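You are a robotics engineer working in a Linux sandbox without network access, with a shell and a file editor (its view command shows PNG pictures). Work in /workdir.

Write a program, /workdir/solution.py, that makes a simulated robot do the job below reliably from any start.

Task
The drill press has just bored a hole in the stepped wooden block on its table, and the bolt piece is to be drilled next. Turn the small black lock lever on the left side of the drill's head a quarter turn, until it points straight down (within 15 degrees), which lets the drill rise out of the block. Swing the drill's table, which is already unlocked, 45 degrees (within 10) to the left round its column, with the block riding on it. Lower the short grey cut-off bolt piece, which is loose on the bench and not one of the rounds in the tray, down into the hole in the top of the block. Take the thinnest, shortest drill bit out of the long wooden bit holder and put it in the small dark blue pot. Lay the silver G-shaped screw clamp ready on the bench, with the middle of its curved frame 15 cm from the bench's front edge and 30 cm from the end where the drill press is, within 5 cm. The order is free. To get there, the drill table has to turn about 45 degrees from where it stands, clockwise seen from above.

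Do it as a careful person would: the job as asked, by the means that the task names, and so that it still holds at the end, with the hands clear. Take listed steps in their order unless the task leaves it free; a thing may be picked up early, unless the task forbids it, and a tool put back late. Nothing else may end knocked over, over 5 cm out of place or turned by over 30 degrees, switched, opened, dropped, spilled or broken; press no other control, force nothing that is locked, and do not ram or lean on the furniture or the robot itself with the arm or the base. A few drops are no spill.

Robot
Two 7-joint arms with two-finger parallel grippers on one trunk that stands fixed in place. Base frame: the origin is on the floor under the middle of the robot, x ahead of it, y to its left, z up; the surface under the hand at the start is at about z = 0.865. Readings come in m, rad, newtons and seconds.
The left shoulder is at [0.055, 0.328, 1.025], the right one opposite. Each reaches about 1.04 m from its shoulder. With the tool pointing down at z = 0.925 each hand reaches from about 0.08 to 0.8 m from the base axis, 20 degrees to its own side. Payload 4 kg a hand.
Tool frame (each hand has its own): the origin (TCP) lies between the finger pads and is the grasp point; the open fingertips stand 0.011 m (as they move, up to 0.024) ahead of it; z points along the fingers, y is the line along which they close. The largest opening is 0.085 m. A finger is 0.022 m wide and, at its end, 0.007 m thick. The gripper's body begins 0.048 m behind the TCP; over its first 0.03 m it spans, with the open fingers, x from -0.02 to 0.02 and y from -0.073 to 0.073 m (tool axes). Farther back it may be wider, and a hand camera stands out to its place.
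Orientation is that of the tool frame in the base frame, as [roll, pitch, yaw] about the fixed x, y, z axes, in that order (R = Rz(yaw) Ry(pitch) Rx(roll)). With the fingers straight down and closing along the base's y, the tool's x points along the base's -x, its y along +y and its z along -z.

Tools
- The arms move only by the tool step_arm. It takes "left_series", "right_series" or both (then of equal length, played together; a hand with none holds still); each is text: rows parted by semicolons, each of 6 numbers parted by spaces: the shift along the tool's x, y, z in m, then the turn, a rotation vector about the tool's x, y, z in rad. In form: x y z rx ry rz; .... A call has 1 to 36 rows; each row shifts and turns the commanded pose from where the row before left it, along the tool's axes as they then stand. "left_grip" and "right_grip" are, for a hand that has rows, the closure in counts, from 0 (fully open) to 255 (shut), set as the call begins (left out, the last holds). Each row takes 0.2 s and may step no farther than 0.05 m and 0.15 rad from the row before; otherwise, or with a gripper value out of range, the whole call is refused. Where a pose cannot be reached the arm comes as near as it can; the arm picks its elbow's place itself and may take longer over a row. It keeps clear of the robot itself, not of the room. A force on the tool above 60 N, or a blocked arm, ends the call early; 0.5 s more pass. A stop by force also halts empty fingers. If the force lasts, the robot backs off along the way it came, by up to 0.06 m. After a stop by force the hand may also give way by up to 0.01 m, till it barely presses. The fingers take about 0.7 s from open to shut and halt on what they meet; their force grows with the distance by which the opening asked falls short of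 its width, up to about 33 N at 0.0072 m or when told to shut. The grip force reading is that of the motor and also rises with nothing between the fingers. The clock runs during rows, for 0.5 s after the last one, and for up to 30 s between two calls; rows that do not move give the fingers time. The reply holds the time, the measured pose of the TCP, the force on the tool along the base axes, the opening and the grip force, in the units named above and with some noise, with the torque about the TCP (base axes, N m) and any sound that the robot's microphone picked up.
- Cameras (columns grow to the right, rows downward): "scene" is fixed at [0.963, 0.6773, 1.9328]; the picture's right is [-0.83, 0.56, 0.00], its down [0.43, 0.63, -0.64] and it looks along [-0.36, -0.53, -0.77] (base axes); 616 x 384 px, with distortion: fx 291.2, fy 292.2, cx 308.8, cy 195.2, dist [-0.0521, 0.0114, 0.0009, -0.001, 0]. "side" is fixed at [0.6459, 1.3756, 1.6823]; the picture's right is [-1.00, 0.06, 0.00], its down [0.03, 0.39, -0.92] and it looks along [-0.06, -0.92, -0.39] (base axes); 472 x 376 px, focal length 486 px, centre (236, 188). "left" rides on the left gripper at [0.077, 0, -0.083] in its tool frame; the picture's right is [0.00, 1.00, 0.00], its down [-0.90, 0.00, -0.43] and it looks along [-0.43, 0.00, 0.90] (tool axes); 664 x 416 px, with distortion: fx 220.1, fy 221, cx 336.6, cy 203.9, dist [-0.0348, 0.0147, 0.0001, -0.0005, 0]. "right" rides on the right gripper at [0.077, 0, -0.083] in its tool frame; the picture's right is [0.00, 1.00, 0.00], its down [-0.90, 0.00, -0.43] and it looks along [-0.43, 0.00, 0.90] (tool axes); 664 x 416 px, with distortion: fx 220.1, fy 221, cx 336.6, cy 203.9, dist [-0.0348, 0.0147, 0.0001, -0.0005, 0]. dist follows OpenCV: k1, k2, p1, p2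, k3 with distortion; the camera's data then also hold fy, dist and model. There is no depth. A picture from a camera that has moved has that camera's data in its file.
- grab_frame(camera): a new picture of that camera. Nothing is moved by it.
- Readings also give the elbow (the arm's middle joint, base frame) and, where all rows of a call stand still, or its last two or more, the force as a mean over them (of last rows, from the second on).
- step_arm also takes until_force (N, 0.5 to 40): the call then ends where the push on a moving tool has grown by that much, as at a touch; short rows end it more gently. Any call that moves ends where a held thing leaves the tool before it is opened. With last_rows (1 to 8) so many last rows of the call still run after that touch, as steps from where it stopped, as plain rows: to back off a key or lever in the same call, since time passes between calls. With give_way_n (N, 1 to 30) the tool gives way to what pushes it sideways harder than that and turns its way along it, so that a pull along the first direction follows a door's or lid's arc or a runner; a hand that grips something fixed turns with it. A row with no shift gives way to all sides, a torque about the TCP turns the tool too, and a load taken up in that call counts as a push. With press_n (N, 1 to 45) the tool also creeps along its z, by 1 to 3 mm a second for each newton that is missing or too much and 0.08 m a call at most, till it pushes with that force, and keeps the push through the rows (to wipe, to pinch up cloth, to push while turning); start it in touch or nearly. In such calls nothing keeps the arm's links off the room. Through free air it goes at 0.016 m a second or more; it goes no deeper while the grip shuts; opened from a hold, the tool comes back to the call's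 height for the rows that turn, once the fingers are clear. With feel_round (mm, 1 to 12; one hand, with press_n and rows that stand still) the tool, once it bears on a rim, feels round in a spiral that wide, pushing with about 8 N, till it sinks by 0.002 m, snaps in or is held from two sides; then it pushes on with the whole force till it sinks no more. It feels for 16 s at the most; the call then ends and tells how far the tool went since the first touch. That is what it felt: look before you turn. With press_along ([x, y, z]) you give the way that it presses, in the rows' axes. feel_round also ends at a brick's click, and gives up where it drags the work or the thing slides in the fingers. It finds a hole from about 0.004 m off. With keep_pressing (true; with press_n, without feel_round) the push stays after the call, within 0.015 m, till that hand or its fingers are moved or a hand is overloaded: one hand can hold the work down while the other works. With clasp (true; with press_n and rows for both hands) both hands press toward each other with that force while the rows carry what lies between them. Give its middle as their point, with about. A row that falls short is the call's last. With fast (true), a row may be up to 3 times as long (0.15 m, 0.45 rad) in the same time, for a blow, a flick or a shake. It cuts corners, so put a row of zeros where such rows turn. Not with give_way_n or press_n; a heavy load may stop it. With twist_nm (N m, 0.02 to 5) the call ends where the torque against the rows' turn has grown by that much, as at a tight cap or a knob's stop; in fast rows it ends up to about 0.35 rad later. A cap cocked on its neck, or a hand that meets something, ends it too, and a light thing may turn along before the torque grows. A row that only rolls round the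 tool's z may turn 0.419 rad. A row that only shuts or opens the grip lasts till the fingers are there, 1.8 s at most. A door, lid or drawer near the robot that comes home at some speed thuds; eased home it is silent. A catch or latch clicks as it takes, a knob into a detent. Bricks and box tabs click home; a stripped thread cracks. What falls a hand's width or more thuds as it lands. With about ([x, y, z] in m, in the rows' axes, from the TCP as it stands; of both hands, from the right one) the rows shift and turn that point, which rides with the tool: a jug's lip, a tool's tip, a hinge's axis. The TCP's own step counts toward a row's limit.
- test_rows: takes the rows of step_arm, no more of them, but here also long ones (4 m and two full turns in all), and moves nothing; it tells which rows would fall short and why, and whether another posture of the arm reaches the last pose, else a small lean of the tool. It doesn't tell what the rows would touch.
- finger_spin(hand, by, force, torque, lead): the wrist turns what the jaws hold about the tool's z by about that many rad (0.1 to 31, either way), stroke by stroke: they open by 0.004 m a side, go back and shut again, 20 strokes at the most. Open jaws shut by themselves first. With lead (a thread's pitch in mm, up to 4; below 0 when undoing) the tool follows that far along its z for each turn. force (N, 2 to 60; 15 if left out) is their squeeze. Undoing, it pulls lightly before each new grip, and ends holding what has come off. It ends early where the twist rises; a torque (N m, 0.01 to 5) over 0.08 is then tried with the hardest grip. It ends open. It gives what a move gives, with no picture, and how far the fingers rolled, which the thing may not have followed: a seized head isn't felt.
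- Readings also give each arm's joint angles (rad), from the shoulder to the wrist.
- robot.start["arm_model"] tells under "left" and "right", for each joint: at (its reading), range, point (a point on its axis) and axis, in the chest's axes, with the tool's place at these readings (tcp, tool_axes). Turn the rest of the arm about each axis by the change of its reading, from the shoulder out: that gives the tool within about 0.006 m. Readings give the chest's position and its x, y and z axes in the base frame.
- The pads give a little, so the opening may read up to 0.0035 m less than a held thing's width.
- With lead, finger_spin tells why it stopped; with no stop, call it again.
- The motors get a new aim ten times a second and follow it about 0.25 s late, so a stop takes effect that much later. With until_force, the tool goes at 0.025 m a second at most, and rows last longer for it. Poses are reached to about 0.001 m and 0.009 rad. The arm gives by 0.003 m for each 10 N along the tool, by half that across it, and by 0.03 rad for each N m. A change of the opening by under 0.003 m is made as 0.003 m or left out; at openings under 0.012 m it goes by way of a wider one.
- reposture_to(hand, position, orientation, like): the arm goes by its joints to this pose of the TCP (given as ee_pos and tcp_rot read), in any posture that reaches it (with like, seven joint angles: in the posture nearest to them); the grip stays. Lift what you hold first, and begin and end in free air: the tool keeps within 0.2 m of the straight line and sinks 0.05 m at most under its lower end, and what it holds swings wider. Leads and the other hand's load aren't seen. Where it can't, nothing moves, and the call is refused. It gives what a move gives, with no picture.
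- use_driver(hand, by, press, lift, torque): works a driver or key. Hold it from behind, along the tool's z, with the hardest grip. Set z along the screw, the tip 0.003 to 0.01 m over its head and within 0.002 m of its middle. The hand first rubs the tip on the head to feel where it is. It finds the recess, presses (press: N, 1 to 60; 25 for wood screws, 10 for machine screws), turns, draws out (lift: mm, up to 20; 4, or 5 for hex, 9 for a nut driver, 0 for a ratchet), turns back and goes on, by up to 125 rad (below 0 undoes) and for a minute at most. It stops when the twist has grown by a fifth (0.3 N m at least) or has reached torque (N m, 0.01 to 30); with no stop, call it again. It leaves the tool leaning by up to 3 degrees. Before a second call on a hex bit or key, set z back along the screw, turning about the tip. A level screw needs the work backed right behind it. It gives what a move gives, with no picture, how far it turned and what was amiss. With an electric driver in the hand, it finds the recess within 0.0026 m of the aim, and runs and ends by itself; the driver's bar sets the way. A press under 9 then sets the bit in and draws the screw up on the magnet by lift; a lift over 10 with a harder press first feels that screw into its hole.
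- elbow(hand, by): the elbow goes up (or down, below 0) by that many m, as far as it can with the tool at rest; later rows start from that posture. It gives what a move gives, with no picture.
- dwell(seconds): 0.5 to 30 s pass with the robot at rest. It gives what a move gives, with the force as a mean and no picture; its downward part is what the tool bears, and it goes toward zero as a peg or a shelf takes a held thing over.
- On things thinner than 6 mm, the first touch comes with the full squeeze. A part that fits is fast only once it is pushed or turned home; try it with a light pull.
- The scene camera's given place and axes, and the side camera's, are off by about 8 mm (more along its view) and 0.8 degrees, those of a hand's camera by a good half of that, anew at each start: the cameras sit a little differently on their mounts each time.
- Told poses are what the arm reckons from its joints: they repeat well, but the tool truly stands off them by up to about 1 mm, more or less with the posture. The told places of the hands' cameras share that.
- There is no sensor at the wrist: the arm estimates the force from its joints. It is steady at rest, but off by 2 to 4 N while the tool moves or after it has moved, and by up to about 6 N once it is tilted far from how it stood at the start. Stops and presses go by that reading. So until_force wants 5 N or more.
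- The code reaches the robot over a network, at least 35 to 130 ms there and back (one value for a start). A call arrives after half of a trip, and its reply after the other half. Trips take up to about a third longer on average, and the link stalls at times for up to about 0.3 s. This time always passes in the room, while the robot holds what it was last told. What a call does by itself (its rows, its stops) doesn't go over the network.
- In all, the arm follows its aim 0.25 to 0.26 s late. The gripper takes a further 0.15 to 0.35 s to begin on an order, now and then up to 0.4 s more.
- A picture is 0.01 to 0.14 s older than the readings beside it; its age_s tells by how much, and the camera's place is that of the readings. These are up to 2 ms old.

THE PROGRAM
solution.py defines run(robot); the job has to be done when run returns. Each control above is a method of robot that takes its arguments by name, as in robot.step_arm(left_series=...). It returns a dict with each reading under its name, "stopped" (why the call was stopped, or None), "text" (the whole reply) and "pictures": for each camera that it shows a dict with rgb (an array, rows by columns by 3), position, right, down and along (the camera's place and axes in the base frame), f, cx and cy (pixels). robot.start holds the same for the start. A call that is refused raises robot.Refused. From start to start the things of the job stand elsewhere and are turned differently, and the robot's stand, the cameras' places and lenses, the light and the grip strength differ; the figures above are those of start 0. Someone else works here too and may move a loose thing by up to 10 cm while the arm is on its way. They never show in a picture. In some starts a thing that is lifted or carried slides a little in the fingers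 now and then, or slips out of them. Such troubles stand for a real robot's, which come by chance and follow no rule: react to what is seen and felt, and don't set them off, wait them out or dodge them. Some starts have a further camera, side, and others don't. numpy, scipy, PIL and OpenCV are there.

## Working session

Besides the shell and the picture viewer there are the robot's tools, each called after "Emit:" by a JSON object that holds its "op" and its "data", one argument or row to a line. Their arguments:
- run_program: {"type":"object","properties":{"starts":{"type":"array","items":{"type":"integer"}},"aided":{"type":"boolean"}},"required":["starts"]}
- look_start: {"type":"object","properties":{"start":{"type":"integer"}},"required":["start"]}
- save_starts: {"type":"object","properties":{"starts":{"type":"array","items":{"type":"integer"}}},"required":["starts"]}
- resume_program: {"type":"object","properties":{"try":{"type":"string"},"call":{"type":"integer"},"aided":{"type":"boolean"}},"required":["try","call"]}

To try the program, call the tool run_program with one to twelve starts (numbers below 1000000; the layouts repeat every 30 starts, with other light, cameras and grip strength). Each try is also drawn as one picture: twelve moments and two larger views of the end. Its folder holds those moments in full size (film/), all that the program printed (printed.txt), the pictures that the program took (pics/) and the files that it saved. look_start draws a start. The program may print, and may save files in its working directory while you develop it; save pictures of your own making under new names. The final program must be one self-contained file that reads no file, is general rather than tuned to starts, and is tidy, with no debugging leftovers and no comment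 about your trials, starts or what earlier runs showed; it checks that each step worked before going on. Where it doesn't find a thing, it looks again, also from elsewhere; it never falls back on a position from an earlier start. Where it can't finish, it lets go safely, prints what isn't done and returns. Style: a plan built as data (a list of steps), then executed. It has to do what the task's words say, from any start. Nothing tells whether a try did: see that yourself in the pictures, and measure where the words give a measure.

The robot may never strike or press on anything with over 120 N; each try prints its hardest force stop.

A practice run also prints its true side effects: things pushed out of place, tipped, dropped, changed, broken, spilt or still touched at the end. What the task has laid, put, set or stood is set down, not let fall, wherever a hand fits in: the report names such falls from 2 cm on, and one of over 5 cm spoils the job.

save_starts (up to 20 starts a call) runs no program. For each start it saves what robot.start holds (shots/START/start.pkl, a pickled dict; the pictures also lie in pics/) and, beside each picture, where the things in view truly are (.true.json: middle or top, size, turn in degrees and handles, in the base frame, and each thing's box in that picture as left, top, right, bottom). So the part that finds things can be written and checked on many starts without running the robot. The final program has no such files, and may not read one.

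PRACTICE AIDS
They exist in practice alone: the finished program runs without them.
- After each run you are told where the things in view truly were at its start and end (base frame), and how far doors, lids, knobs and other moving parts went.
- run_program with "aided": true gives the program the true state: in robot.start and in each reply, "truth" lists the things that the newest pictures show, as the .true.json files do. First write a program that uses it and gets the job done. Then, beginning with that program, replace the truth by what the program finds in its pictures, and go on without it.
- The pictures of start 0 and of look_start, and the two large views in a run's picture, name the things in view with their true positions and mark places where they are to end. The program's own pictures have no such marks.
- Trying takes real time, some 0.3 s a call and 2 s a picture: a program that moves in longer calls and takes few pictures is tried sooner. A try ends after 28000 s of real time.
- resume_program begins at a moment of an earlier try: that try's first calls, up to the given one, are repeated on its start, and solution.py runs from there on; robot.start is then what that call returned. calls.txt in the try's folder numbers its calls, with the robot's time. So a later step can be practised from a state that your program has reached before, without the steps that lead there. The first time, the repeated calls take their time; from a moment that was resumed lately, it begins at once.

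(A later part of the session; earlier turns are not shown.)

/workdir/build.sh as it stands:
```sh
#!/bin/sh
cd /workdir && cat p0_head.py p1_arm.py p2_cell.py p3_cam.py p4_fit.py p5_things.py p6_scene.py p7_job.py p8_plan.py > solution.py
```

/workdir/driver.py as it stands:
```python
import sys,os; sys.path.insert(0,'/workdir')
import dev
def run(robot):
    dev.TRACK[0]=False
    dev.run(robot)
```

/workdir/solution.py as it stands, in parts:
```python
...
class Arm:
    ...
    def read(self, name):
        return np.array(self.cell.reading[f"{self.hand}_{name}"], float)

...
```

View /workdir/v.png

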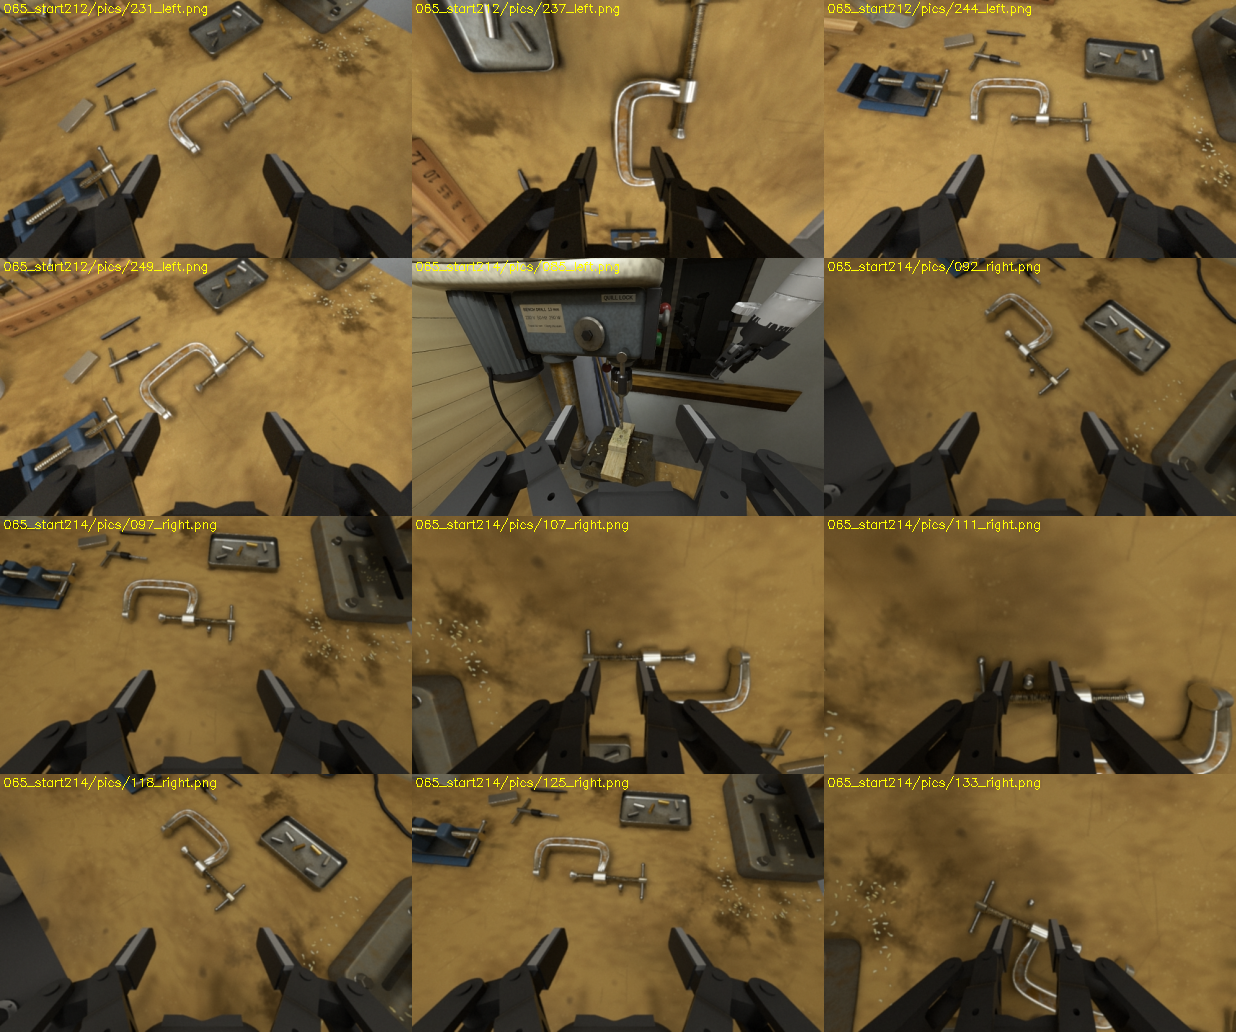

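```bash
cd /workdir && cp driver.py solution.py && cat > drops.json <<'EOF'
[]
EOF
```

```text
(no output)
```

Emit:
{"op": "run_program", "data": {
  "starts": [212,214],
  "aided": true
}}

```text
start 212: the program ran to its end; ended at 461 s after 230 calls; force stops 0; side effects: none; picture: runs/066_start212/film.png
truly, at the start (base frame, m): quill lock lever middle [0.61, -0.203, 1.272], turned to 90.0 degrees (shut 0.0, open 90.0); drill table middle [0.676, -0.247, 0.978], turned to 0.0 degrees (shut 0.0, open 60.0); cut-off bolt piece middle [0.277, -0.092, 0.878], turned -39.0 degrees; holding block bore top [0.652, -0.261, 1.009], turned -90.0 degrees; 3 mm drill bit middle [0.91, 0.486, 0.903], turned 30.0 degrees; dip pot middle [1.003, 0.131, 0.89], turned -140.0 degrees; rusty screw clamp middle [0.552, 0.195, 0.877], turned -90.0 degrees; start button middle [0.589, -0.247, 1.289], slid to -0.0 (shut 0.0, open 0.004); chuck sleeve middle [0.652, -0.261, 1.155], turned to 0.0 degrees (shut -290.0, open 700.0); speed dial middle [0.582, -0.267, 1.319], turned to -0.0 degrees (shut 0.0, open 220.0); 9.5 mm drill bit middle [0.652, -0.261, 1.089], turned -90.0 degrees; chuck collar middle [0.652, -0.261, 1.179], turned to -0.0 degrees (shut 0.0, open 360.0); vice screw middle [0.57, 0.419, 0.908], turned to -0.0 degrees (shut -4200.0, open 3540.0); quill middle [0.652, -0.261, 1.256], slid to -0.0 (shut -0.036, open 0.014); split holding block middle [0.652, -0.255, 1.01], turned -90.0 degrees; clamp pad middle [0.515, 0.184, 0.877], slid to 0.0 (shut -0.034, open 0.058)
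truly, at the end (base frame, m): quill lock lever middle [0.634, -0.201, 1.247], turned to 2.1 degrees (shut 0.0, open 90.0); drill table middle [0.708, -0.174, 0.978], turned to 44.7 degrees (shut 0.0, open 60.0); holding block bore top [0.682, -0.167, 1.009], turned -137.0 degrees; dip pot middle [1.003, 0.131, 0.89], turned -140.0 degrees; rusty screw clamp middle [0.34, -0.038, 0.877], turned -90.0 degrees; vice jaw middle [0.57, 0.51, 0.897], slid to -0.0 (shut -0.035, open 0.03); drill vice middle [0.57, 0.497, 0.893], turned -90.0 degrees; vice screw middle [0.57, 0.419, 0.908], turned to -0.0 degrees (shut -4200.0, open 3540.0)
truly, parts that move: quill lock lever turns from 0 (shut) to 90 (open) degrees: 90 at the start, 2.1 to 90 on the way, 2.1 at the end; drill table turns from 0 (shut) to 60 (open) degrees: 0 at the start, 0 to 44.7 on the way, 44.7 at the end; start button slides from 0 (shut) to 4 (open) mm: -0 at the start, -0 to -0 on the way, -0 at the end; chuck sleeve turns from -290 (shut) to 700 (open) degrees: 0 at the start, 0 to 0 on the way, 0 at the end; speed dial turns from 0 (shut) to 220 (open) degrees: -0 at the start, -0 to -0 on the way, -0 at the end; chuck collar turns from 0 (shut) to 360 (open) degrees: -0 at the start, -0 to -0 on the way, -0 at the end; vice screw turns from -4200 (shut) to 3540 (open) degrees: -0 at the start, -0 to -0 on the way, -0 at the end; quill slides from -36 (shut) to 14 (open) mm: -0 at the start, -36 to -0 on the way, -36 at the end
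undone []

start 214: the program ran to its end; ended at 625 s after 317 calls; force stops 0; side effects: none; picture: runs/066_start214/film.png
truly, at the start (base frame, m): quill lock lever middle [0.61, -0.403, 1.272], turned to 90.0 degrees (shut 0.0, open 90.0); drill table middle [0.676, -0.447, 0.978], turned to 0.0 degrees (shut 0.0, open 60.0); cut-off bolt piece middle [0.495, -0.114, 0.878], turned -68.0 degrees; holding block bore top [0.652, -0.461, 1.009], turned -90.0 degrees; dip pot middle [0.98, -0.066, 0.89], turned 177.0 degrees; rusty screw clamp middle [0.552, -0.005, 0.877], turned -90.0 degrees; workbench top [0.65, 0.39, 0.865], turned -90.0 degrees; start button middle [0.589, -0.447, 1.289], slid to -0.0 (shut 0.0, open 0.004); vice jaw middle [0.57, 0.31, 0.897], slid to -0.0 (shut -0.035, open 0.03); chuck sleeve middle [0.652, -0.461, 1.155], turned to 0.0 degrees (shut -290.0, open 700.0); 9.5 mm drill bit middle [0.652, -0.461, 1.089], turned -90.0 degrees; chuck collar middle [0.652, -0.461, 1.179], turned to -0.0 degrees (shut 0.0, open 360.0); speed dial middle [0.582, -0.467, 1.319], turned to -0.0 degrees (shut 0.0, open 220.0); vice screw middle [0.57, 0.219, 0.908], turned to -0.0 degrees (shut -4200.0, open 3540.0); drill vice middle [0.57, 0.297, 0.893], turned -90.0 degrees; split holding block middle [0.652, -0.455, 1.01], turned -90.0 degrees
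truly, at the end (base frame, m): quill lock lever middle [0.635, -0.401, 1.247], turned to -0.0 degrees (shut 0.0, open 90.0); drill table middle [0.708, -0.373, 0.978], turned to 45.0 degrees (shut 0.0, open 60.0); holding block bore top [0.681, -0.364, 1.009], turned -135.0 degrees; 3 mm drill bit middle [0.969, -0.063, 0.896], turned 77.0 degrees; dip pot middle [0.98, -0.066, 0.89], turned 177.0 degrees; rusty screw clamp middle [0.341, -0.235, 0.877], turned -90.0 degrees; workbench top [0.65, 0.39, 0.865], turned -90.0 degrees; speed dial middle [0.582, -0.467, 1.319], turned to -0.0 degrees (shut 0.0, open 220.0); start button middle [0.589, -0.447, 1.289], slid to -0.0 (shut 0.0, open 0.004); chuck sleeve middle [0.652, -0.461, 1.191], turned to 0.0 degrees (shut -290.0, open 700.0); chuck collar middle [0.652, -0.461, 1.215], turned to -0.0 degrees (shut 0.0, open 360.0); 9.5 mm drill bit middle [0.652, -0.461, 1.125], turned -90.0 degrees; quill middle [0.652, -0.461, 1.292], slid to -0.036 (shut -0.036, open 0.014); feed handle middle [0.692, -0.543, 1.298], turned to -121.3 degrees (shut -122.0, open 48.0); clamp screw middle [0.305, -0.342, 0.878], turned to -0.0 degrees (shut -6120.0, open 10440.0)
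truly, parts that move: quill lock lever turns from 0 (shut) to 90 (open) degrees: 90 at the start, -0 to 90 on the way, -0 at the end; drill table turns from 0 (shut) to 60 (open) degrees: 0 at the start, 0 to 45.5 on the way, 45 at the end; start button slides from 0 (shut) to 4 (open) mm: -0 at the start, -0 to -0 on the way, -0 at the end; vice jaw slides from -35 (shut) to 30 (open) mm: -0 at the start, -0 to -0 on the way, -0 at the end; chuck sleeve turns from -290 (shut) to 700 (open) degrees: 0 at the start, 0 to 0 on the way, 0 at the end; chuck collar turns from 0 (shut) to 360 (open) degrees: -0 at the start, -0 to -0 on the way, -0 at the end; speed dial turns from 0 (shut) to 220 (open) degrees: -0 at the start, -0 to -0 on the way, -0 at the end; vice screw turns from -4200 (shut) to 3540 (open) degrees: -0 at the start, -0 to -0 on the way, -0 at the end
have the bolt within reach: neither arm finds a clear way to the bolt
have the bolt within reach: neither arm finds a clear way to the bolt
undone []
```

```bash
cd /workdir && ./build.sh; for s in 212 214; do echo "== $s"; grep -B16 -A1 "TROUBLE" runs/066_start$s/log.txt | cut -c1-230; done
```

```text
== 212
== 214
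[92 200s] step r [ 0.4797 -0.3556  1.1098] F [-0.2  2.  -0.6] w 0.0000 f29   
[93 201s] step r [ 0.4713 -0.2966  1.1085] F [-1.3  1.4 -1.5] w 0.0000 f30   
[94 202s] step r [ 0.5906 -0.2864  1.1073] F [-0.5  1.4 -0.4] w 0.0000 f29   
[94 202s]   reach r 112 ways az -43 p 30 cost 0.0 q [ 1.3  0.4  1.   1.8 -2.3 -0.8  1.4] cpu0.7
[95 204s] step r [ 0.5902 -0.2866  1.1074] F [-0.1  1.3 -0.3] w 0.0853 f0 {'right_grip': 0}  
[97 205s] look free_bolt/push_table_aside/push_table/see_table
[98 208s] step r [ 0.6509 -0.3125  1.0827] F [-0.9  1.9 -1.8] w 0.0853 f0   
[99 209s] step r [ 0.6503 -0.3132  1.0812] F [-0.3  1.8 -1.8] w 0.0853 f0   
[99 209s]   reach r 112 ways az -63 p 53 cost 0.0 q [ 0.7  0.6  0.6  1.2 -2.8 -1.3  1.8] cpu0.5
[101 210s] look free_bolt/push_table_aside/push_table/see_table
[101 210s]   note block [ 0.6799 -0.3693  1.033 ] -45.2  err [-2.1 -4.3] true [ 0.682 -0.365  1.009] yaw -135.0 tilt None cpu0.0
[101 210s]   note table [ 0.7807 -0.4487  0.865 ] -45.2  err [-0.3  1.3] now 45.5 cpu0.0
[101 210s]   fit 0.49 d=[2.  5.2 0. ] -0.0 cpu0.1
[101 210s]   fit 0.49 d=[0. 0. 0.] -0.0 cpu0.1
[101 210s]   note block [ 0.6819 -0.3641  1.033 ] -45.3  err [-0.1  0.9] true [ 0.682 -0.365  1.009] yaw -135.0 tilt None cpu0.0
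[101 210s]   best_hold bolt None cpu1.3
[101 210s] TROUBLE neither arm finds a clear way to the bolt
[101 210s] ===== have the bolt within reach
--
[118 255s] step r [ 0.5188 -0.3126  1.0312] F [ 0.1  1.5 -0.8] w 0.0000 f30   
[119 257s] step r [ 0.5364 -0.4168  1.1082] F [-0.6  1.3 -0.1] w 0.0000 f30   
[120 258s] step r [ 0.5373 -0.4165  1.1082] F [-0.5  0.9  0.6] w 0.0000 f30   
[120 258s]   reach r 112 ways az -20 p 30 cost 0.0 q [ 1.5 -0.4  1.2  2.3 -1.4 -0.8  1.3] cpu0.1
[121 259s] step r [ 0.5368 -0.4166  1.1082] F [-0.7  1.7  0. ] w 0.0853 f0 {'right_grip': 0}  
[123 260s] look free_bolt/push_table_aside/push_table/see_table
[124 263s] step r [ 0.5929 -0.4231  1.0743] F [ 0.1  1.8 -1.3] w 0.0853 f0   
[125 264s] step r [ 0.5917 -0.4235  1.0738] F [ 0.   1.2 -1.6] w 0.0853 f0   
[125 264s]   reach r 112 ways az -31 p 45 cost 1.4 q [ 2.1 -0.4  1.8  1.9 -1.8 -1.   1.6] cpu0.1
[127 265s] look free_bolt/push_table_aside/push_table/see_table
[127 265s]   note block [ 0.6509 -0.4565  1.033 ] -1.3  err [-0.1  1.5] true [ 0.651 -0.458  1.009] yaw -91.0 tilt None cpu0.0
[127 265s]   note table [ 0.7807 -0.4487  0.865 ] -1.2  err [-0.3  1.3] now 1.0 cpu0.0
[127 265s]   fit 0.47 d=[ 1.  -1.2  0. ] 0.3 cpu0.1
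[127 265s]   fit 0.46 d=[0.1 0.5 0. ] 0.5 cpu0.1
[127 265s]   note block [ 0.6519 -0.4572  1.033 ] -0.5  err [0.9 0.8] true [ 0.651 -0.458  1.009] yaw -91.0 tilt None cpu0.0
[127 265s]   best_hold bolt None cpu1.3
[127 265s] TROUBLE neither arm finds a clear way to the bolt
[127 265s] ===== have the bolt within reach
```

```bash
cd /workdir && cmp solution.py old/final_064.py && echo same && wc -l solution.py && python3 -c "import ast;ast.parse(open('solution.py').read());print('ok')" && grep -n "open(\|pickle\|json\|truth\|imwrite\|np.load\|np.save" solution.py; cat p7_job.py
```

```text
same
2062 solution.py
ok


# ---------------------------------------------------------------- the job

TABLE_TURN = 45.0
CLAMP_GOAL = (0.15, 0.30, 0.0)
CLAMP_MIDDLE = np.array([0.012, 0.0, 0.0])
APPROACH, LIFT = 0.07, 0.045
POTTING = Limits(0.017, ("pot", "bench", "clutter"))
LEVER_WIDTH, LEVER_OPENING = 0.0145, 0.0365

# The bolt fits its hole more closely than the arm can aim. So it is dipped in leaning, swept from side to side, and
# stood up while it draws the light block along by the hole's far wall. Each row tells where the lowest edge of its
# foot is from the hole's mouth (toward the lean, aside and up, in mm), and the lean in degrees. The first row lies
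# on the block's top, where the height is felt.
HOOKING = ((12, 0, 0, 18), (11, 0, 2.5, 18), (1.5, 0, 2, 18), (1.5, 0, -2, 18), (2.5, 2, -2, 18), (4, -2, -2, 18),
           (5, 1, -2, 18), (6.5, 0, -2, 18), (10, 0, -2, 8), (12, 0, -2.3, 0), (12.5, 0, -3.5, -2), (12.5, 0, -9.5, 0))


def grasp_poses(hold, frame):
    return [hold.pose(frame.to_base(foot), frame.yaw + azimuth, tilt) for foot, azimuth, tilt, _ in hold.grasps]


def setting(frames, hold):
    """The ways to set a held thing down at one of these frames, the first by preference, and their limits."""
    ways = [Way([raised(pose, LIFT), pose], 0.3 * k, frame)
            for k, frame in enumerate(frames) for pose in grasp_poses(hold, frame)]
    return ways, Limits(hold.width, (hold.name, "bench", "clutter", "holder"), hold)


class Job(Scene):
    """The steps of the job, and what tells that each of them is done."""

    def __init__(self, robot):
        super().__init__(robot)
        self.reachable_bolt = None
        self.misses = []

    # ------------------------------------------------------------ taking and setting down

    def taking(self, hold, margin=0.004, onward=()):
        """The ways to take a thing from where it is, and their limits. Ways like one that has missed cost more."""
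        frame, ways = self.at[hold.name], []
        for k, pose in enumerate(grasp_poses(hold, frame)):
            before = backed(pose, APPROACH)
            missed = sum(norm(before[0] - place) < 0.017 for place in self.misses)
            ways.append(Way([before, pose, raised(pose, LIFT)], hold.cost + hold.grasps[k][3] + 2 * missed, k))
        under = [name for name, solid in self.ledges() if solid.distance(frame.origin) < 0.002]
        return ways, Limits(hold.opening, (hold.name, "bench", "clutter", *under), margin=margin, onward=onward)

    def best_hold(self, name, later, margin=0.004):
        """The arm and the hold that suit best both the taking of a thing and its later move, or None."""
        holds = HOLDS[name][self.at[name].fallen]
        return self.cell.cheapest({hold: [self.taking(hold, margin), later(hold)] for hold in holds})

    def pick(self, name, later):
        """Take a loose thing in a posture that suits its later move, and lift it; give the arm that holds it."""
        self.know(name)
        arm, hold = self.best_hold(name, later) or (None, None)
        if not arm:
            self.unsure.add(name)
            raise NoWay(f"neither arm finds a clear way to the {name}")
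        self.cell.use(arm).grip(hold.opening)
        onward = [pose for _, way, _ in arm.rank(*later(hold))[:1]
                  for pose in (arm.detours(way.poses[0])[3], *way.poses)]
        way = arm.reach(*self.taking(hold, onward=onward))
        if not self.is_still_there(name, arm):
            raise Trouble(f"the {name} is no longer where it was seen")
        if name not in self.before:
            self.note_taking(name)
        lies = self.at[name].fallen
        short = arm.feel(grasp_poses(hold, self.at[name])[way.note], 9)
        there = short < (0.007 if lies else 0.004) and self.is_still_there(name, arm)
        if there and lies:  # only fingertips that touch the ground get under the middle of a lying rod
            arm.feel(raised((arm.place, arm.axes), -0.005), 6, 0.001)
        seen_foot = (self.at[name].to_base(hold.grasps[way.note][0]) - arm.place) @ arm.axes
        self.unsure.add(name)
        if not (there and 0.6 * hold.width < arm.grip(0) + 0.001 < 1.2 * hold.width + 0.002):
            self.misses.append(way.poses[0][0])
            arm.grip(hold.opening)
            arm.glide(way.poses[0], pace=0.015, contact=True)
            raise Trouble(f"the {name} did not come between the fingers")
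        del self.cell.room[name]
        self.note_taking(name)
        arm.hold = replace(hold, foot=hold.foot + np.clip(seen_foot - hold.foot, -0.003, 0.003) * [1, 0, 1])
        arm.shift(LIFT * UP, pace=0.006)
        return arm

    def let_go(self, arm, *way_out):
        """Open the fingers, and take them off the thing through these poses, or else upward."""
        hold, arm.hold = arm.hold, None
        arm.grip(hold.width + 0.014)
        arm.glide(*way_out or [raised((arm.place, arm.axes), LIFT)], pace=0.015, contact=True)

    def set_down(self, arm, frames):
        """Set what an arm holds down at one of these frames."""
        name = arm.hold.name
        way = arm.reach(*setting(frames, arm.hold))
        if arm.feel(raised(way.poses[1], 0.006), 9) < 0.003:
            arm.feel(raised(way.poses[1], -0.001), 9, 0.001)
        self.note(name, way.note)
        self.let_go(arm)

    def spots_for(self, name):
        """Bare places for a thing, in easy reach before the drill."""
        drill = self.at["drill"]
        near = drill.origin + (0.6 if name == "bit" else 0.33) * heading(drill.yaw + (125 if name == "bit" else 150))
        spots = [replace(self.at[name], origin=spot) for spot in self.bare_spots(near)[:4]]
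        if not spots:
            raise Trouble(f"there is no bare spot for the {name}")
        return spots

    def bring_nearer(self, name):
        spots = self.spots_for(name)
        self.set_down(self.pick(name, partial(setting, spots)), spots)

    def recover(self):
        """After trouble: set down what a hand still holds, and note where a thing has slipped out."""
        for arm in self.cell.arms.values():
            name = arm.hold and arm.hold.name
            with suppress(Trouble):
                if name and not arm.has_slipped:
                    self.set_down(arm, [self.at[name]] if name == "clamp" else self.spots_for(name))
            with suppress(Trouble):
                if arm.hold and not arm.has_slipped:
                    arm.feel(raised((arm.place, arm.axes), BENCH_HEIGHT - arm.foot[2]), 9)
            if arm.hold:
                self.note(name, Frame(self.ground_under(arm.foot), self.at[name].yaw, fallen=name != "clamp"))
                self.let_go(arm)

    def clear_hands(self):
        for arm in self.cell.arms.values():
            self.cell.park(arm)

    def hands_are_clear(self):
        return len(self.cell.parked) == len(HANDS)

    # ------------------------------------------------------------ the lock lever

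    def lever_pose(self, angle, fingers, side):
        """The pose, with the fingers along this line, that holds the lever's handle at this angle below level."""
        along = self.at["head"].moved(yaw=180, lean=90 + angle)
        closing = side * unit(np.cross(along.axes[:, 2], fingers))
        axes = np.stack([np.cross(closing, fingers), closing, fingers], 1)
        return backed((along.to_base((0, 0, 0.046)), axes), 0.012)

    def turning(self):
        """The ways to take the lever by its handle and turn it down, and their limits."""
        ways = []
        for slant, pitch, side in product((0, 12, 24, 36), (0, 12, -12), (1, -1)):
            grasp = aim(self.at["head"].yaw - 90 + slant, pitch)[:, 2], side
            poses = [self.lever_pose(angle, *grasp) for angle in np.linspace(self.lever_angle, 95, 5)]
            poses = [backed(poses[0], 0.06), *poses, backed(poses[-1], 0.05)]
            ways.append(Way(poses, (slant + abs(pitch)) / 25, grasp))
        return ways, Limits(LEVER_OPENING, ("lever",))

    def turn_lever(self):
        head = self.know("head")
        if self.lever_is_down():
            return
        arm = self.cell.choose(self.turning())
        arm.grip(LEVER_OPENING)
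        way = arm.reach(*self.turning())
        self.unsure.add("head")
        lag = np.zeros(3)
        held = arm.feel(way.poses[1], 12) < 0.004 and abs(arm.grip(0) - LEVER_WIDTH) < 0.005
        for _ in range(4 * held):
            x, _, z = head.to_local(arm.place + 0.012 * arm.axes[:, 2])
            self.lever_angle = np.degrees(np.arctan2(-z, -x))
            if self.lever_angle > 85:
                break
            poses = [self.lever_pose(angle, *way.note) for angle in np.linspace(self.lever_angle, 95, 8)[1:]]
            lag = lag + poses[-1][0] - arm.place if arm.glide(*poses, pace=0.012, contact=True) else np.zeros(3)
        arm.shift(-lag)
        arm.grip(LEVER_OPENING)
        self.note_head(head.moved(COLUMN_FROM_LEVER))
        arm.shift(-0.06 * arm.axes[:, 2])
        self.know("head")

    def lever_is_down(self):
        return self.is_known("head") and self.lever_angle >= 82 and self.drill_is_up

    # ------------------------------------------------------------ the table

    def pushing(self, goal):
        """The ways to push the table's edge round to this angle with shut fingers, and their limits."""
        start, drill = self.table_angle(), self.at["drill"]
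        side, ways = (-1 if goal > start else 1), []
        for slant, follow, pitch in product((15, 0, 30, -15), (0.8, 0.4), (35, 50)):
            poses = []
            for angle in np.linspace(start + 5 * side, goal, 8):
                axes = aim(drill.yaw - start - side * slant - follow * (angle - start), pitch)
                poses.append(backed((drill.moved(yaw=-angle).to_base((-0.198, 0.094 * side, 0.116)), axes), 0.016))
            ways.append(Way([backed(poses[0], APPROACH), *poses], abs(slant - 15) / 30 + (0.8 - follow), side))
        return ways, Limits(0, ("table",))

    def push_table(self, goal):
        self.know("table")
        if abs(self.table_angle() - goal) < 4:
            return
        arm = self.cell.choose(self.pushing(goal))
        arm.grip(0)
        way = arm.reach(*self.pushing(goal))
        self.unsure.add("table")
        if arm.feel(way.poses[1], 12) < 0.004:
            arm.glide(*way.poses[2:], pace=0.005, until_force=40, contact=True)
            nearest = np.argmin([norm(place - arm.place) for place, _ in way.poses[1:]])
            self.note_table(np.linspace(self.table_angle(), goal, len(way.poses) - 1)[nearest])
            arm.shift(0.012 * way.note * self.at["table"].axes[:, 1])
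        arm.shift(-APPROACH * arm.axes[:, 2])
        self.know("table")

    def push_table_aside(self):
        """Uncover what is under the table: swing it, or if it is swung, swing it back."""
        self.push_table(TABLE_TURN if self.table_angle() < TABLE_TURN / 2 else 0.0)

    def swing_table(self):
        self.push_table(TABLE_TURN)

    def table_is_swung(self):
        return self.is_known("table") and abs(self.table_angle() - TABLE_TURN) < 5

    # ------------------------------------------------------------ the bolt piece

    def hooking(self, hold, azimuth):
        """The poses of HOOKING for a hand with this hold and azimuth."""
        lean = Frame(self.at["block"].origin, azimuth + 180 * (hold.pitch > 30))
        side = np.round(heading(lean.yaw) @ heading(azimuth))
        by_edge = replace(hold, foot=hold.foot + side * BOLT_RADIUS * heading(0) @ aim(0, hold.pitch))
        return [by_edge.pose(lean.to_base(np.array(edge) / 1000), azimuth, side * tilt) for *edge, tilt in HOOKING]

    def inserting(self, hold):
        """The ways to lower the held bolt into the block's hole from where the hand sees that, and their limits."""
        ways = []
        for azimuth in range(0, 360, 15) if hold.can_stand else ():
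            view = self.at["block"].origin + 0.052 * UP - 0.038 * heading(azimuth), aim(azimuth, 50)
            touch, *_, deepest = self.hooking(hold, azimuth)
            ways.append(Way([view, touch, deepest], note=azimuth))
        return ways, Limits(0.025, ("block",), hold)

    def free_bolt(self):
        """See to it that the bolt can be taken to the hole with the table swung; if need be, put it elsewhere."""
        try:
            self.know("bolt")
        except Lost:
            self.push_table_aside()
            raise
        with self.table_imagined_at(TABLE_TURN):
            if self.bolt_is_in() or self.best_hold("bolt", self.inserting, 0.008):
                self.reachable_bolt = self.at["bolt"]
                return
        if not self.is_on_table("bolt") and not self.best_hold("bolt", partial(setting, self.spots_for("bolt"))):
            self.push_table_aside()
        self.bring_nearer("bolt")

    def bolt_is_free(self):
        return self.bolt_is_in() or self.is_known("bolt") and self.at["bolt"] is self.reachable_bolt

    def hook_bolt(self, arm):
        """Try to lower the held bolt into the hole; True if its foot has sunk in."""
        azimuth = arm.reach(*self.inserting(arm.hold)).note
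        self.see_hole(arm.look())
        touch, *poses = self.hooking(arm.hold, azimuth)
        arm.glide(raised(touch, 0.006), pace=0.01)
        met_nothing = arm.glide(raised(touch, -0.014), pace=0.002, contact=True, until_force=6)
        if met_nothing or arm.place[2] > touch[0][2] + 0.005:
            raise Trouble("the bolt does not meet the block where it should")
        poses = [raised(pose, arm.place[2] - touch[0][2]) for pose in poses]
        arm.glide(*poses, pace=0.001, contact=True, until_force=12)
        self.note("block", replace(self.at["block"], origin=at_height(arm.foot, self.at["block"].origin[2])))
        return arm.place[2] - poses[-1][0][2] < 0.004

    def insert_bolt(self):
        arm, block = self.pick("bolt", self.inserting), self.at["block"]
        for _ in range(3):
            if self.hook_bolt(arm):
                arm.shift(at_height(block.origin - arm.foot, 0.001), pace=0.002, until_force=12)
                self.note("block", replace(block, origin=at_height(arm.foot, block.origin[2])))
                self.note("bolt", self.at["block"].moved((0, 0, -0.024)))
                self.let_go(arm)
                return self.know("bolt")
            arm.shift(0.015 * UP, pace=0.005)
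        raise Trouble("the bolt does not go into the hole")

    def bolt_is_in(self):
        return "bolt" in self.inside

    # ------------------------------------------------------------ the drill bit

    def release_way(self, arm, hold, azimuth):
        """The way, with about this azimuth, that brings the held bit deepest into the pot and leaves the hand room."""
        pot, balls = self.at["pot"].origin, hand_balls(POTTING.opening)
        fingers = corners((-0.011, 0.011), (-0.016, 0.016), (0.024, -0.02))
        solids = self.solids("holder", "wall", "clutter", "clamp")
        pitch, least_rise = (hold.pitch, 0.82) if hold.can_stand else (22, 0.2)

        def judge(changes):
            """Costs of turning the hand and of shifting the bit's foot from the pot's middle, and the hand's poses."""
            axes = turn(changes[:, :3]) @ aim(azimuth, pitch)
            foot, shank = changes[:, 3:] + POT_HEIGHT / 2 * UP, axes @ (UP @ aim(0, hold.pitch))
            place, depth = pot + foot - axes @ hold.foot, np.maximum(POT_HEIGHT - foot[:, 2:], 0)
            at_rim, middle = foot + depth * shank / shank[:, 2:], foot + BIT_LENGTH / 2 * shank
            aside = np.maximum(norm(foot[:, :2]), norm(at_rim[:, :2]))
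            centres, tips = (place[:, None] + local @ np.swapaxes(axes, 1, 2) for local in (balls[:, :3], fingers))
            gap = np.min([solid.distance(centres) - balls[:, 3] for solid in solids], (0, 2))
            slack = arm.chain.slack(place + (depth + 0.005) * UP, axes)
            height = foot[:, 2] - POT_FLOOR
            faults = np.c_[0.0055 - gap, aside - 0.017, norm(middle[:, :2]) - 0.017, 0.004 - slack, 0.007 - height,
                           (least_rise - shank[:, 2]) / 10, pot[2] + POT_HEIGHT + 0.003 - tips[..., 2].min(1)]
            own = np.interp(height, (0, 0.012, 0.034, 0.1), (0, 0.5, 7, 100)) + 40 * aside + norm(changes[:, :3])
            room = 60 * np.maximum(0.025 - gap, 0) + 40 * np.maximum(0.025 - slack, 0)
            return own + 5000 * np.maximum(faults, 0).sum(1), room, place, axes, depth

        best = climb(lambda changes: -sum(judge(changes)[:2]), (0.2, 0.2, 0.1, 0.008, 0.008, 0.015), 22, 200)[0]
        cost, _, place, axes, depth = (part[0] for part in judge(best[None]))
        above = place + (depth + 0.005) * UP, axes
        return Way([backed(raised(above, 0.025), 0.02), above, (place, axes)], cost)

    def potting(self, hold):
        """The ways to lower the held bit into the pot, and their limits."""
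        arm = min(self.cell.arms.values(), key=lambda arm: norm(arm.shoulder - self.at["bit"].origin))
        azimuth = bearing(self.at["pot"].origin - arm.shoulder)
        ways = [self.release_way(arm, hold, azimuth + aside) for aside in (-45, -22, 0, 22, 45)]
        return ways, replace(POTTING, hold=hold)

    def move_bit(self):
        self.know("pot")
        self.know("bit")
        if self.bit_is_in():
            return
        arm, doubted = self.pick("bit", self.potting), None
        for _ in range(4):
            pot = self.know("pot")
            before, above, inside = arm.reach(*self.potting(arm.hold)).poses
            arm.glide(above, pace=0.015)
            seen_twice = doubted and norm(pot.origin - doubted.origin) < 0.005
            if arm.feel(inside, 6) < 0.012 and (seen_twice or is_over_pot(arm.look(), pot)):
                self.let_go(arm, above, before)
                self.note("bit", Frame(pot.origin, fallen=True))
                return self.know("bit")
            arm.glide(above, before, pace=0.01, contact=True)
            self.unsure.add("pot")
            doubted = pot
        raise Trouble("the bit does not go into the pot")

    def bit_is_in(self):
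        return "bit" in self.inside

    # ------------------------------------------------------------ the clamp

    def clamp_goals(self):
        goal, yaw = self.at["bench"].to_base(CLAMP_GOAL), self.at["clamp"].yaw
        return [Frame(goal, yaw + aside).moved(-CLAMP_MIDDLE) for aside in both_ways(15, 35, 60)]

    def lay_clamp(self):
        self.know("clamp")
        if not self.clamp_is_laid():
            self.set_down(self.pick("clamp", partial(setting, self.clamp_goals())), self.clamp_goals())
            self.know("clamp")

    def clamp_is_laid(self):
        return self.is_known("clamp") and norm(self.at["clamp"].origin - self.clamp_goals()[0].origin) < 0.02
```

```bash
cd /workdir && cat p8*.py && ls && cat build.sh
```

```text
# ---------------------------------------------------------------- the plan

SEARCH_COST = 3  # the further tries that a step loses by a long search in vain


@dataclass(eq=False)
class Step:
    """What is to be done, how, what tells that it is done, which steps come first, and how often it may be tried."""
    name: str
    do: object
    is_done: object
    needs: tuple = ()
    tries: int = 4


def plan(job):
    return [
        Step("find the bench", job.find_bench, lambda: "bench" in job.at, tries=2),
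        Step("find the things", job.survey, lambda: "bolt" in job.at, ("find the bench",), 2),
        Step("turn the lock lever down", job.turn_lever, job.lever_is_down, ("find the things",)),
        Step("have the bolt within reach", job.free_bolt, job.bolt_is_free, ("turn the lock lever down",), 12),
        Step("swing the table", job.swing_table, job.table_is_swung, ("turn the lock lever down",), 6),
        Step("lower the bolt into the hole", job.insert_bolt, job.bolt_is_in, ("swing the table",), 7),
        Step("put the bit in the pot", job.move_bit, job.bit_is_in, ("find the things",), 10),
        Step("lay the clamp ready", job.lay_clamp, job.clamp_is_laid, ("find the things",), 8),
        Step("get the hands clear", job.clear_hands, job.hands_are_clear, ("find the bench",)),
    ]


def execute(steps, recover):
    """Keep doing the first step that is open and may be tried; give the names of those that stay open."""
    while True:
        undone = [step.name for step in steps if not step.is_done()]
        ready = [step for step in steps if step.name in undone and step.tries > 0 and not set(step.needs) & set(undone)]
        if not ready:
            return undone
        step = ready[0]
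        step.tries -= 1
        try:
            step.do()
        except Exception as trouble:
            print(f"{step.name}: {trouble}")
            if isinstance(trouble, Lost):
                step.tries -= SEARCH_COST
            with suppress(Exception):
                recover()


def run(robot):
    job = Job(robot)
    undone = execute(plan(job), job.recover)
    print(f"Not done: {'; '.join(undone)}." if undone else "The job is done.")
__pycache__
build.sh
chk.py
dev.py
driver.py
drops.json
dv.py
e1.py
ed.py
exp1.py
exp10.py
exp2.py
exp3.py
exp4.py
exp5.py
exp6.py
exp7.py
exp8.py
exp9.py
fake.py
holes.pkl
kin.py
mont.py
old
p0_head.py
p1_arm.py
p2_cell.py
p3_cam.py
p4_fit.py
p5_things.py
p6_scene.py
p7_job.py
p8_plan.py
picks.pkl
pics
pots.pkl
rep.py
runs
rv.py
sh.py
shots
solution.py
start0
t1.py
t10.py
t11.py
t12.py
t13.py
t14.py
t15.py
t16.py
t17.py
t18.py
t19.py
t2.py
t20.py
t21.py
t22.py
t23.py
t24.py
t25.py
t26.py
t27.py
t28.py
t28b.py
t29.py
t3.py
t30.py
t31.py
t32.py
t33.py
t34.py
t35.py
t36.py
t37.py
t38.py
t39.py
t4.py
t40.py
t41.py
t42.py
t43.py
t44.py
t45.py
t46.py
t47.py
t48.py
t49.py
t5.py
t50.py
t51.py
t52.py
t6.py
t7.py
t8.py
t9.py
tables.pkl
tr.py
v
v.png
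vf.py
zoom.py
#!/bin/sh
cd /workdir && cat p0_head.py p1_arm.py p2_cell.py p3_cam.py p4_fit.py p5_things.py p6_scene.py p7_job.py p8_plan.py > solution.py
```

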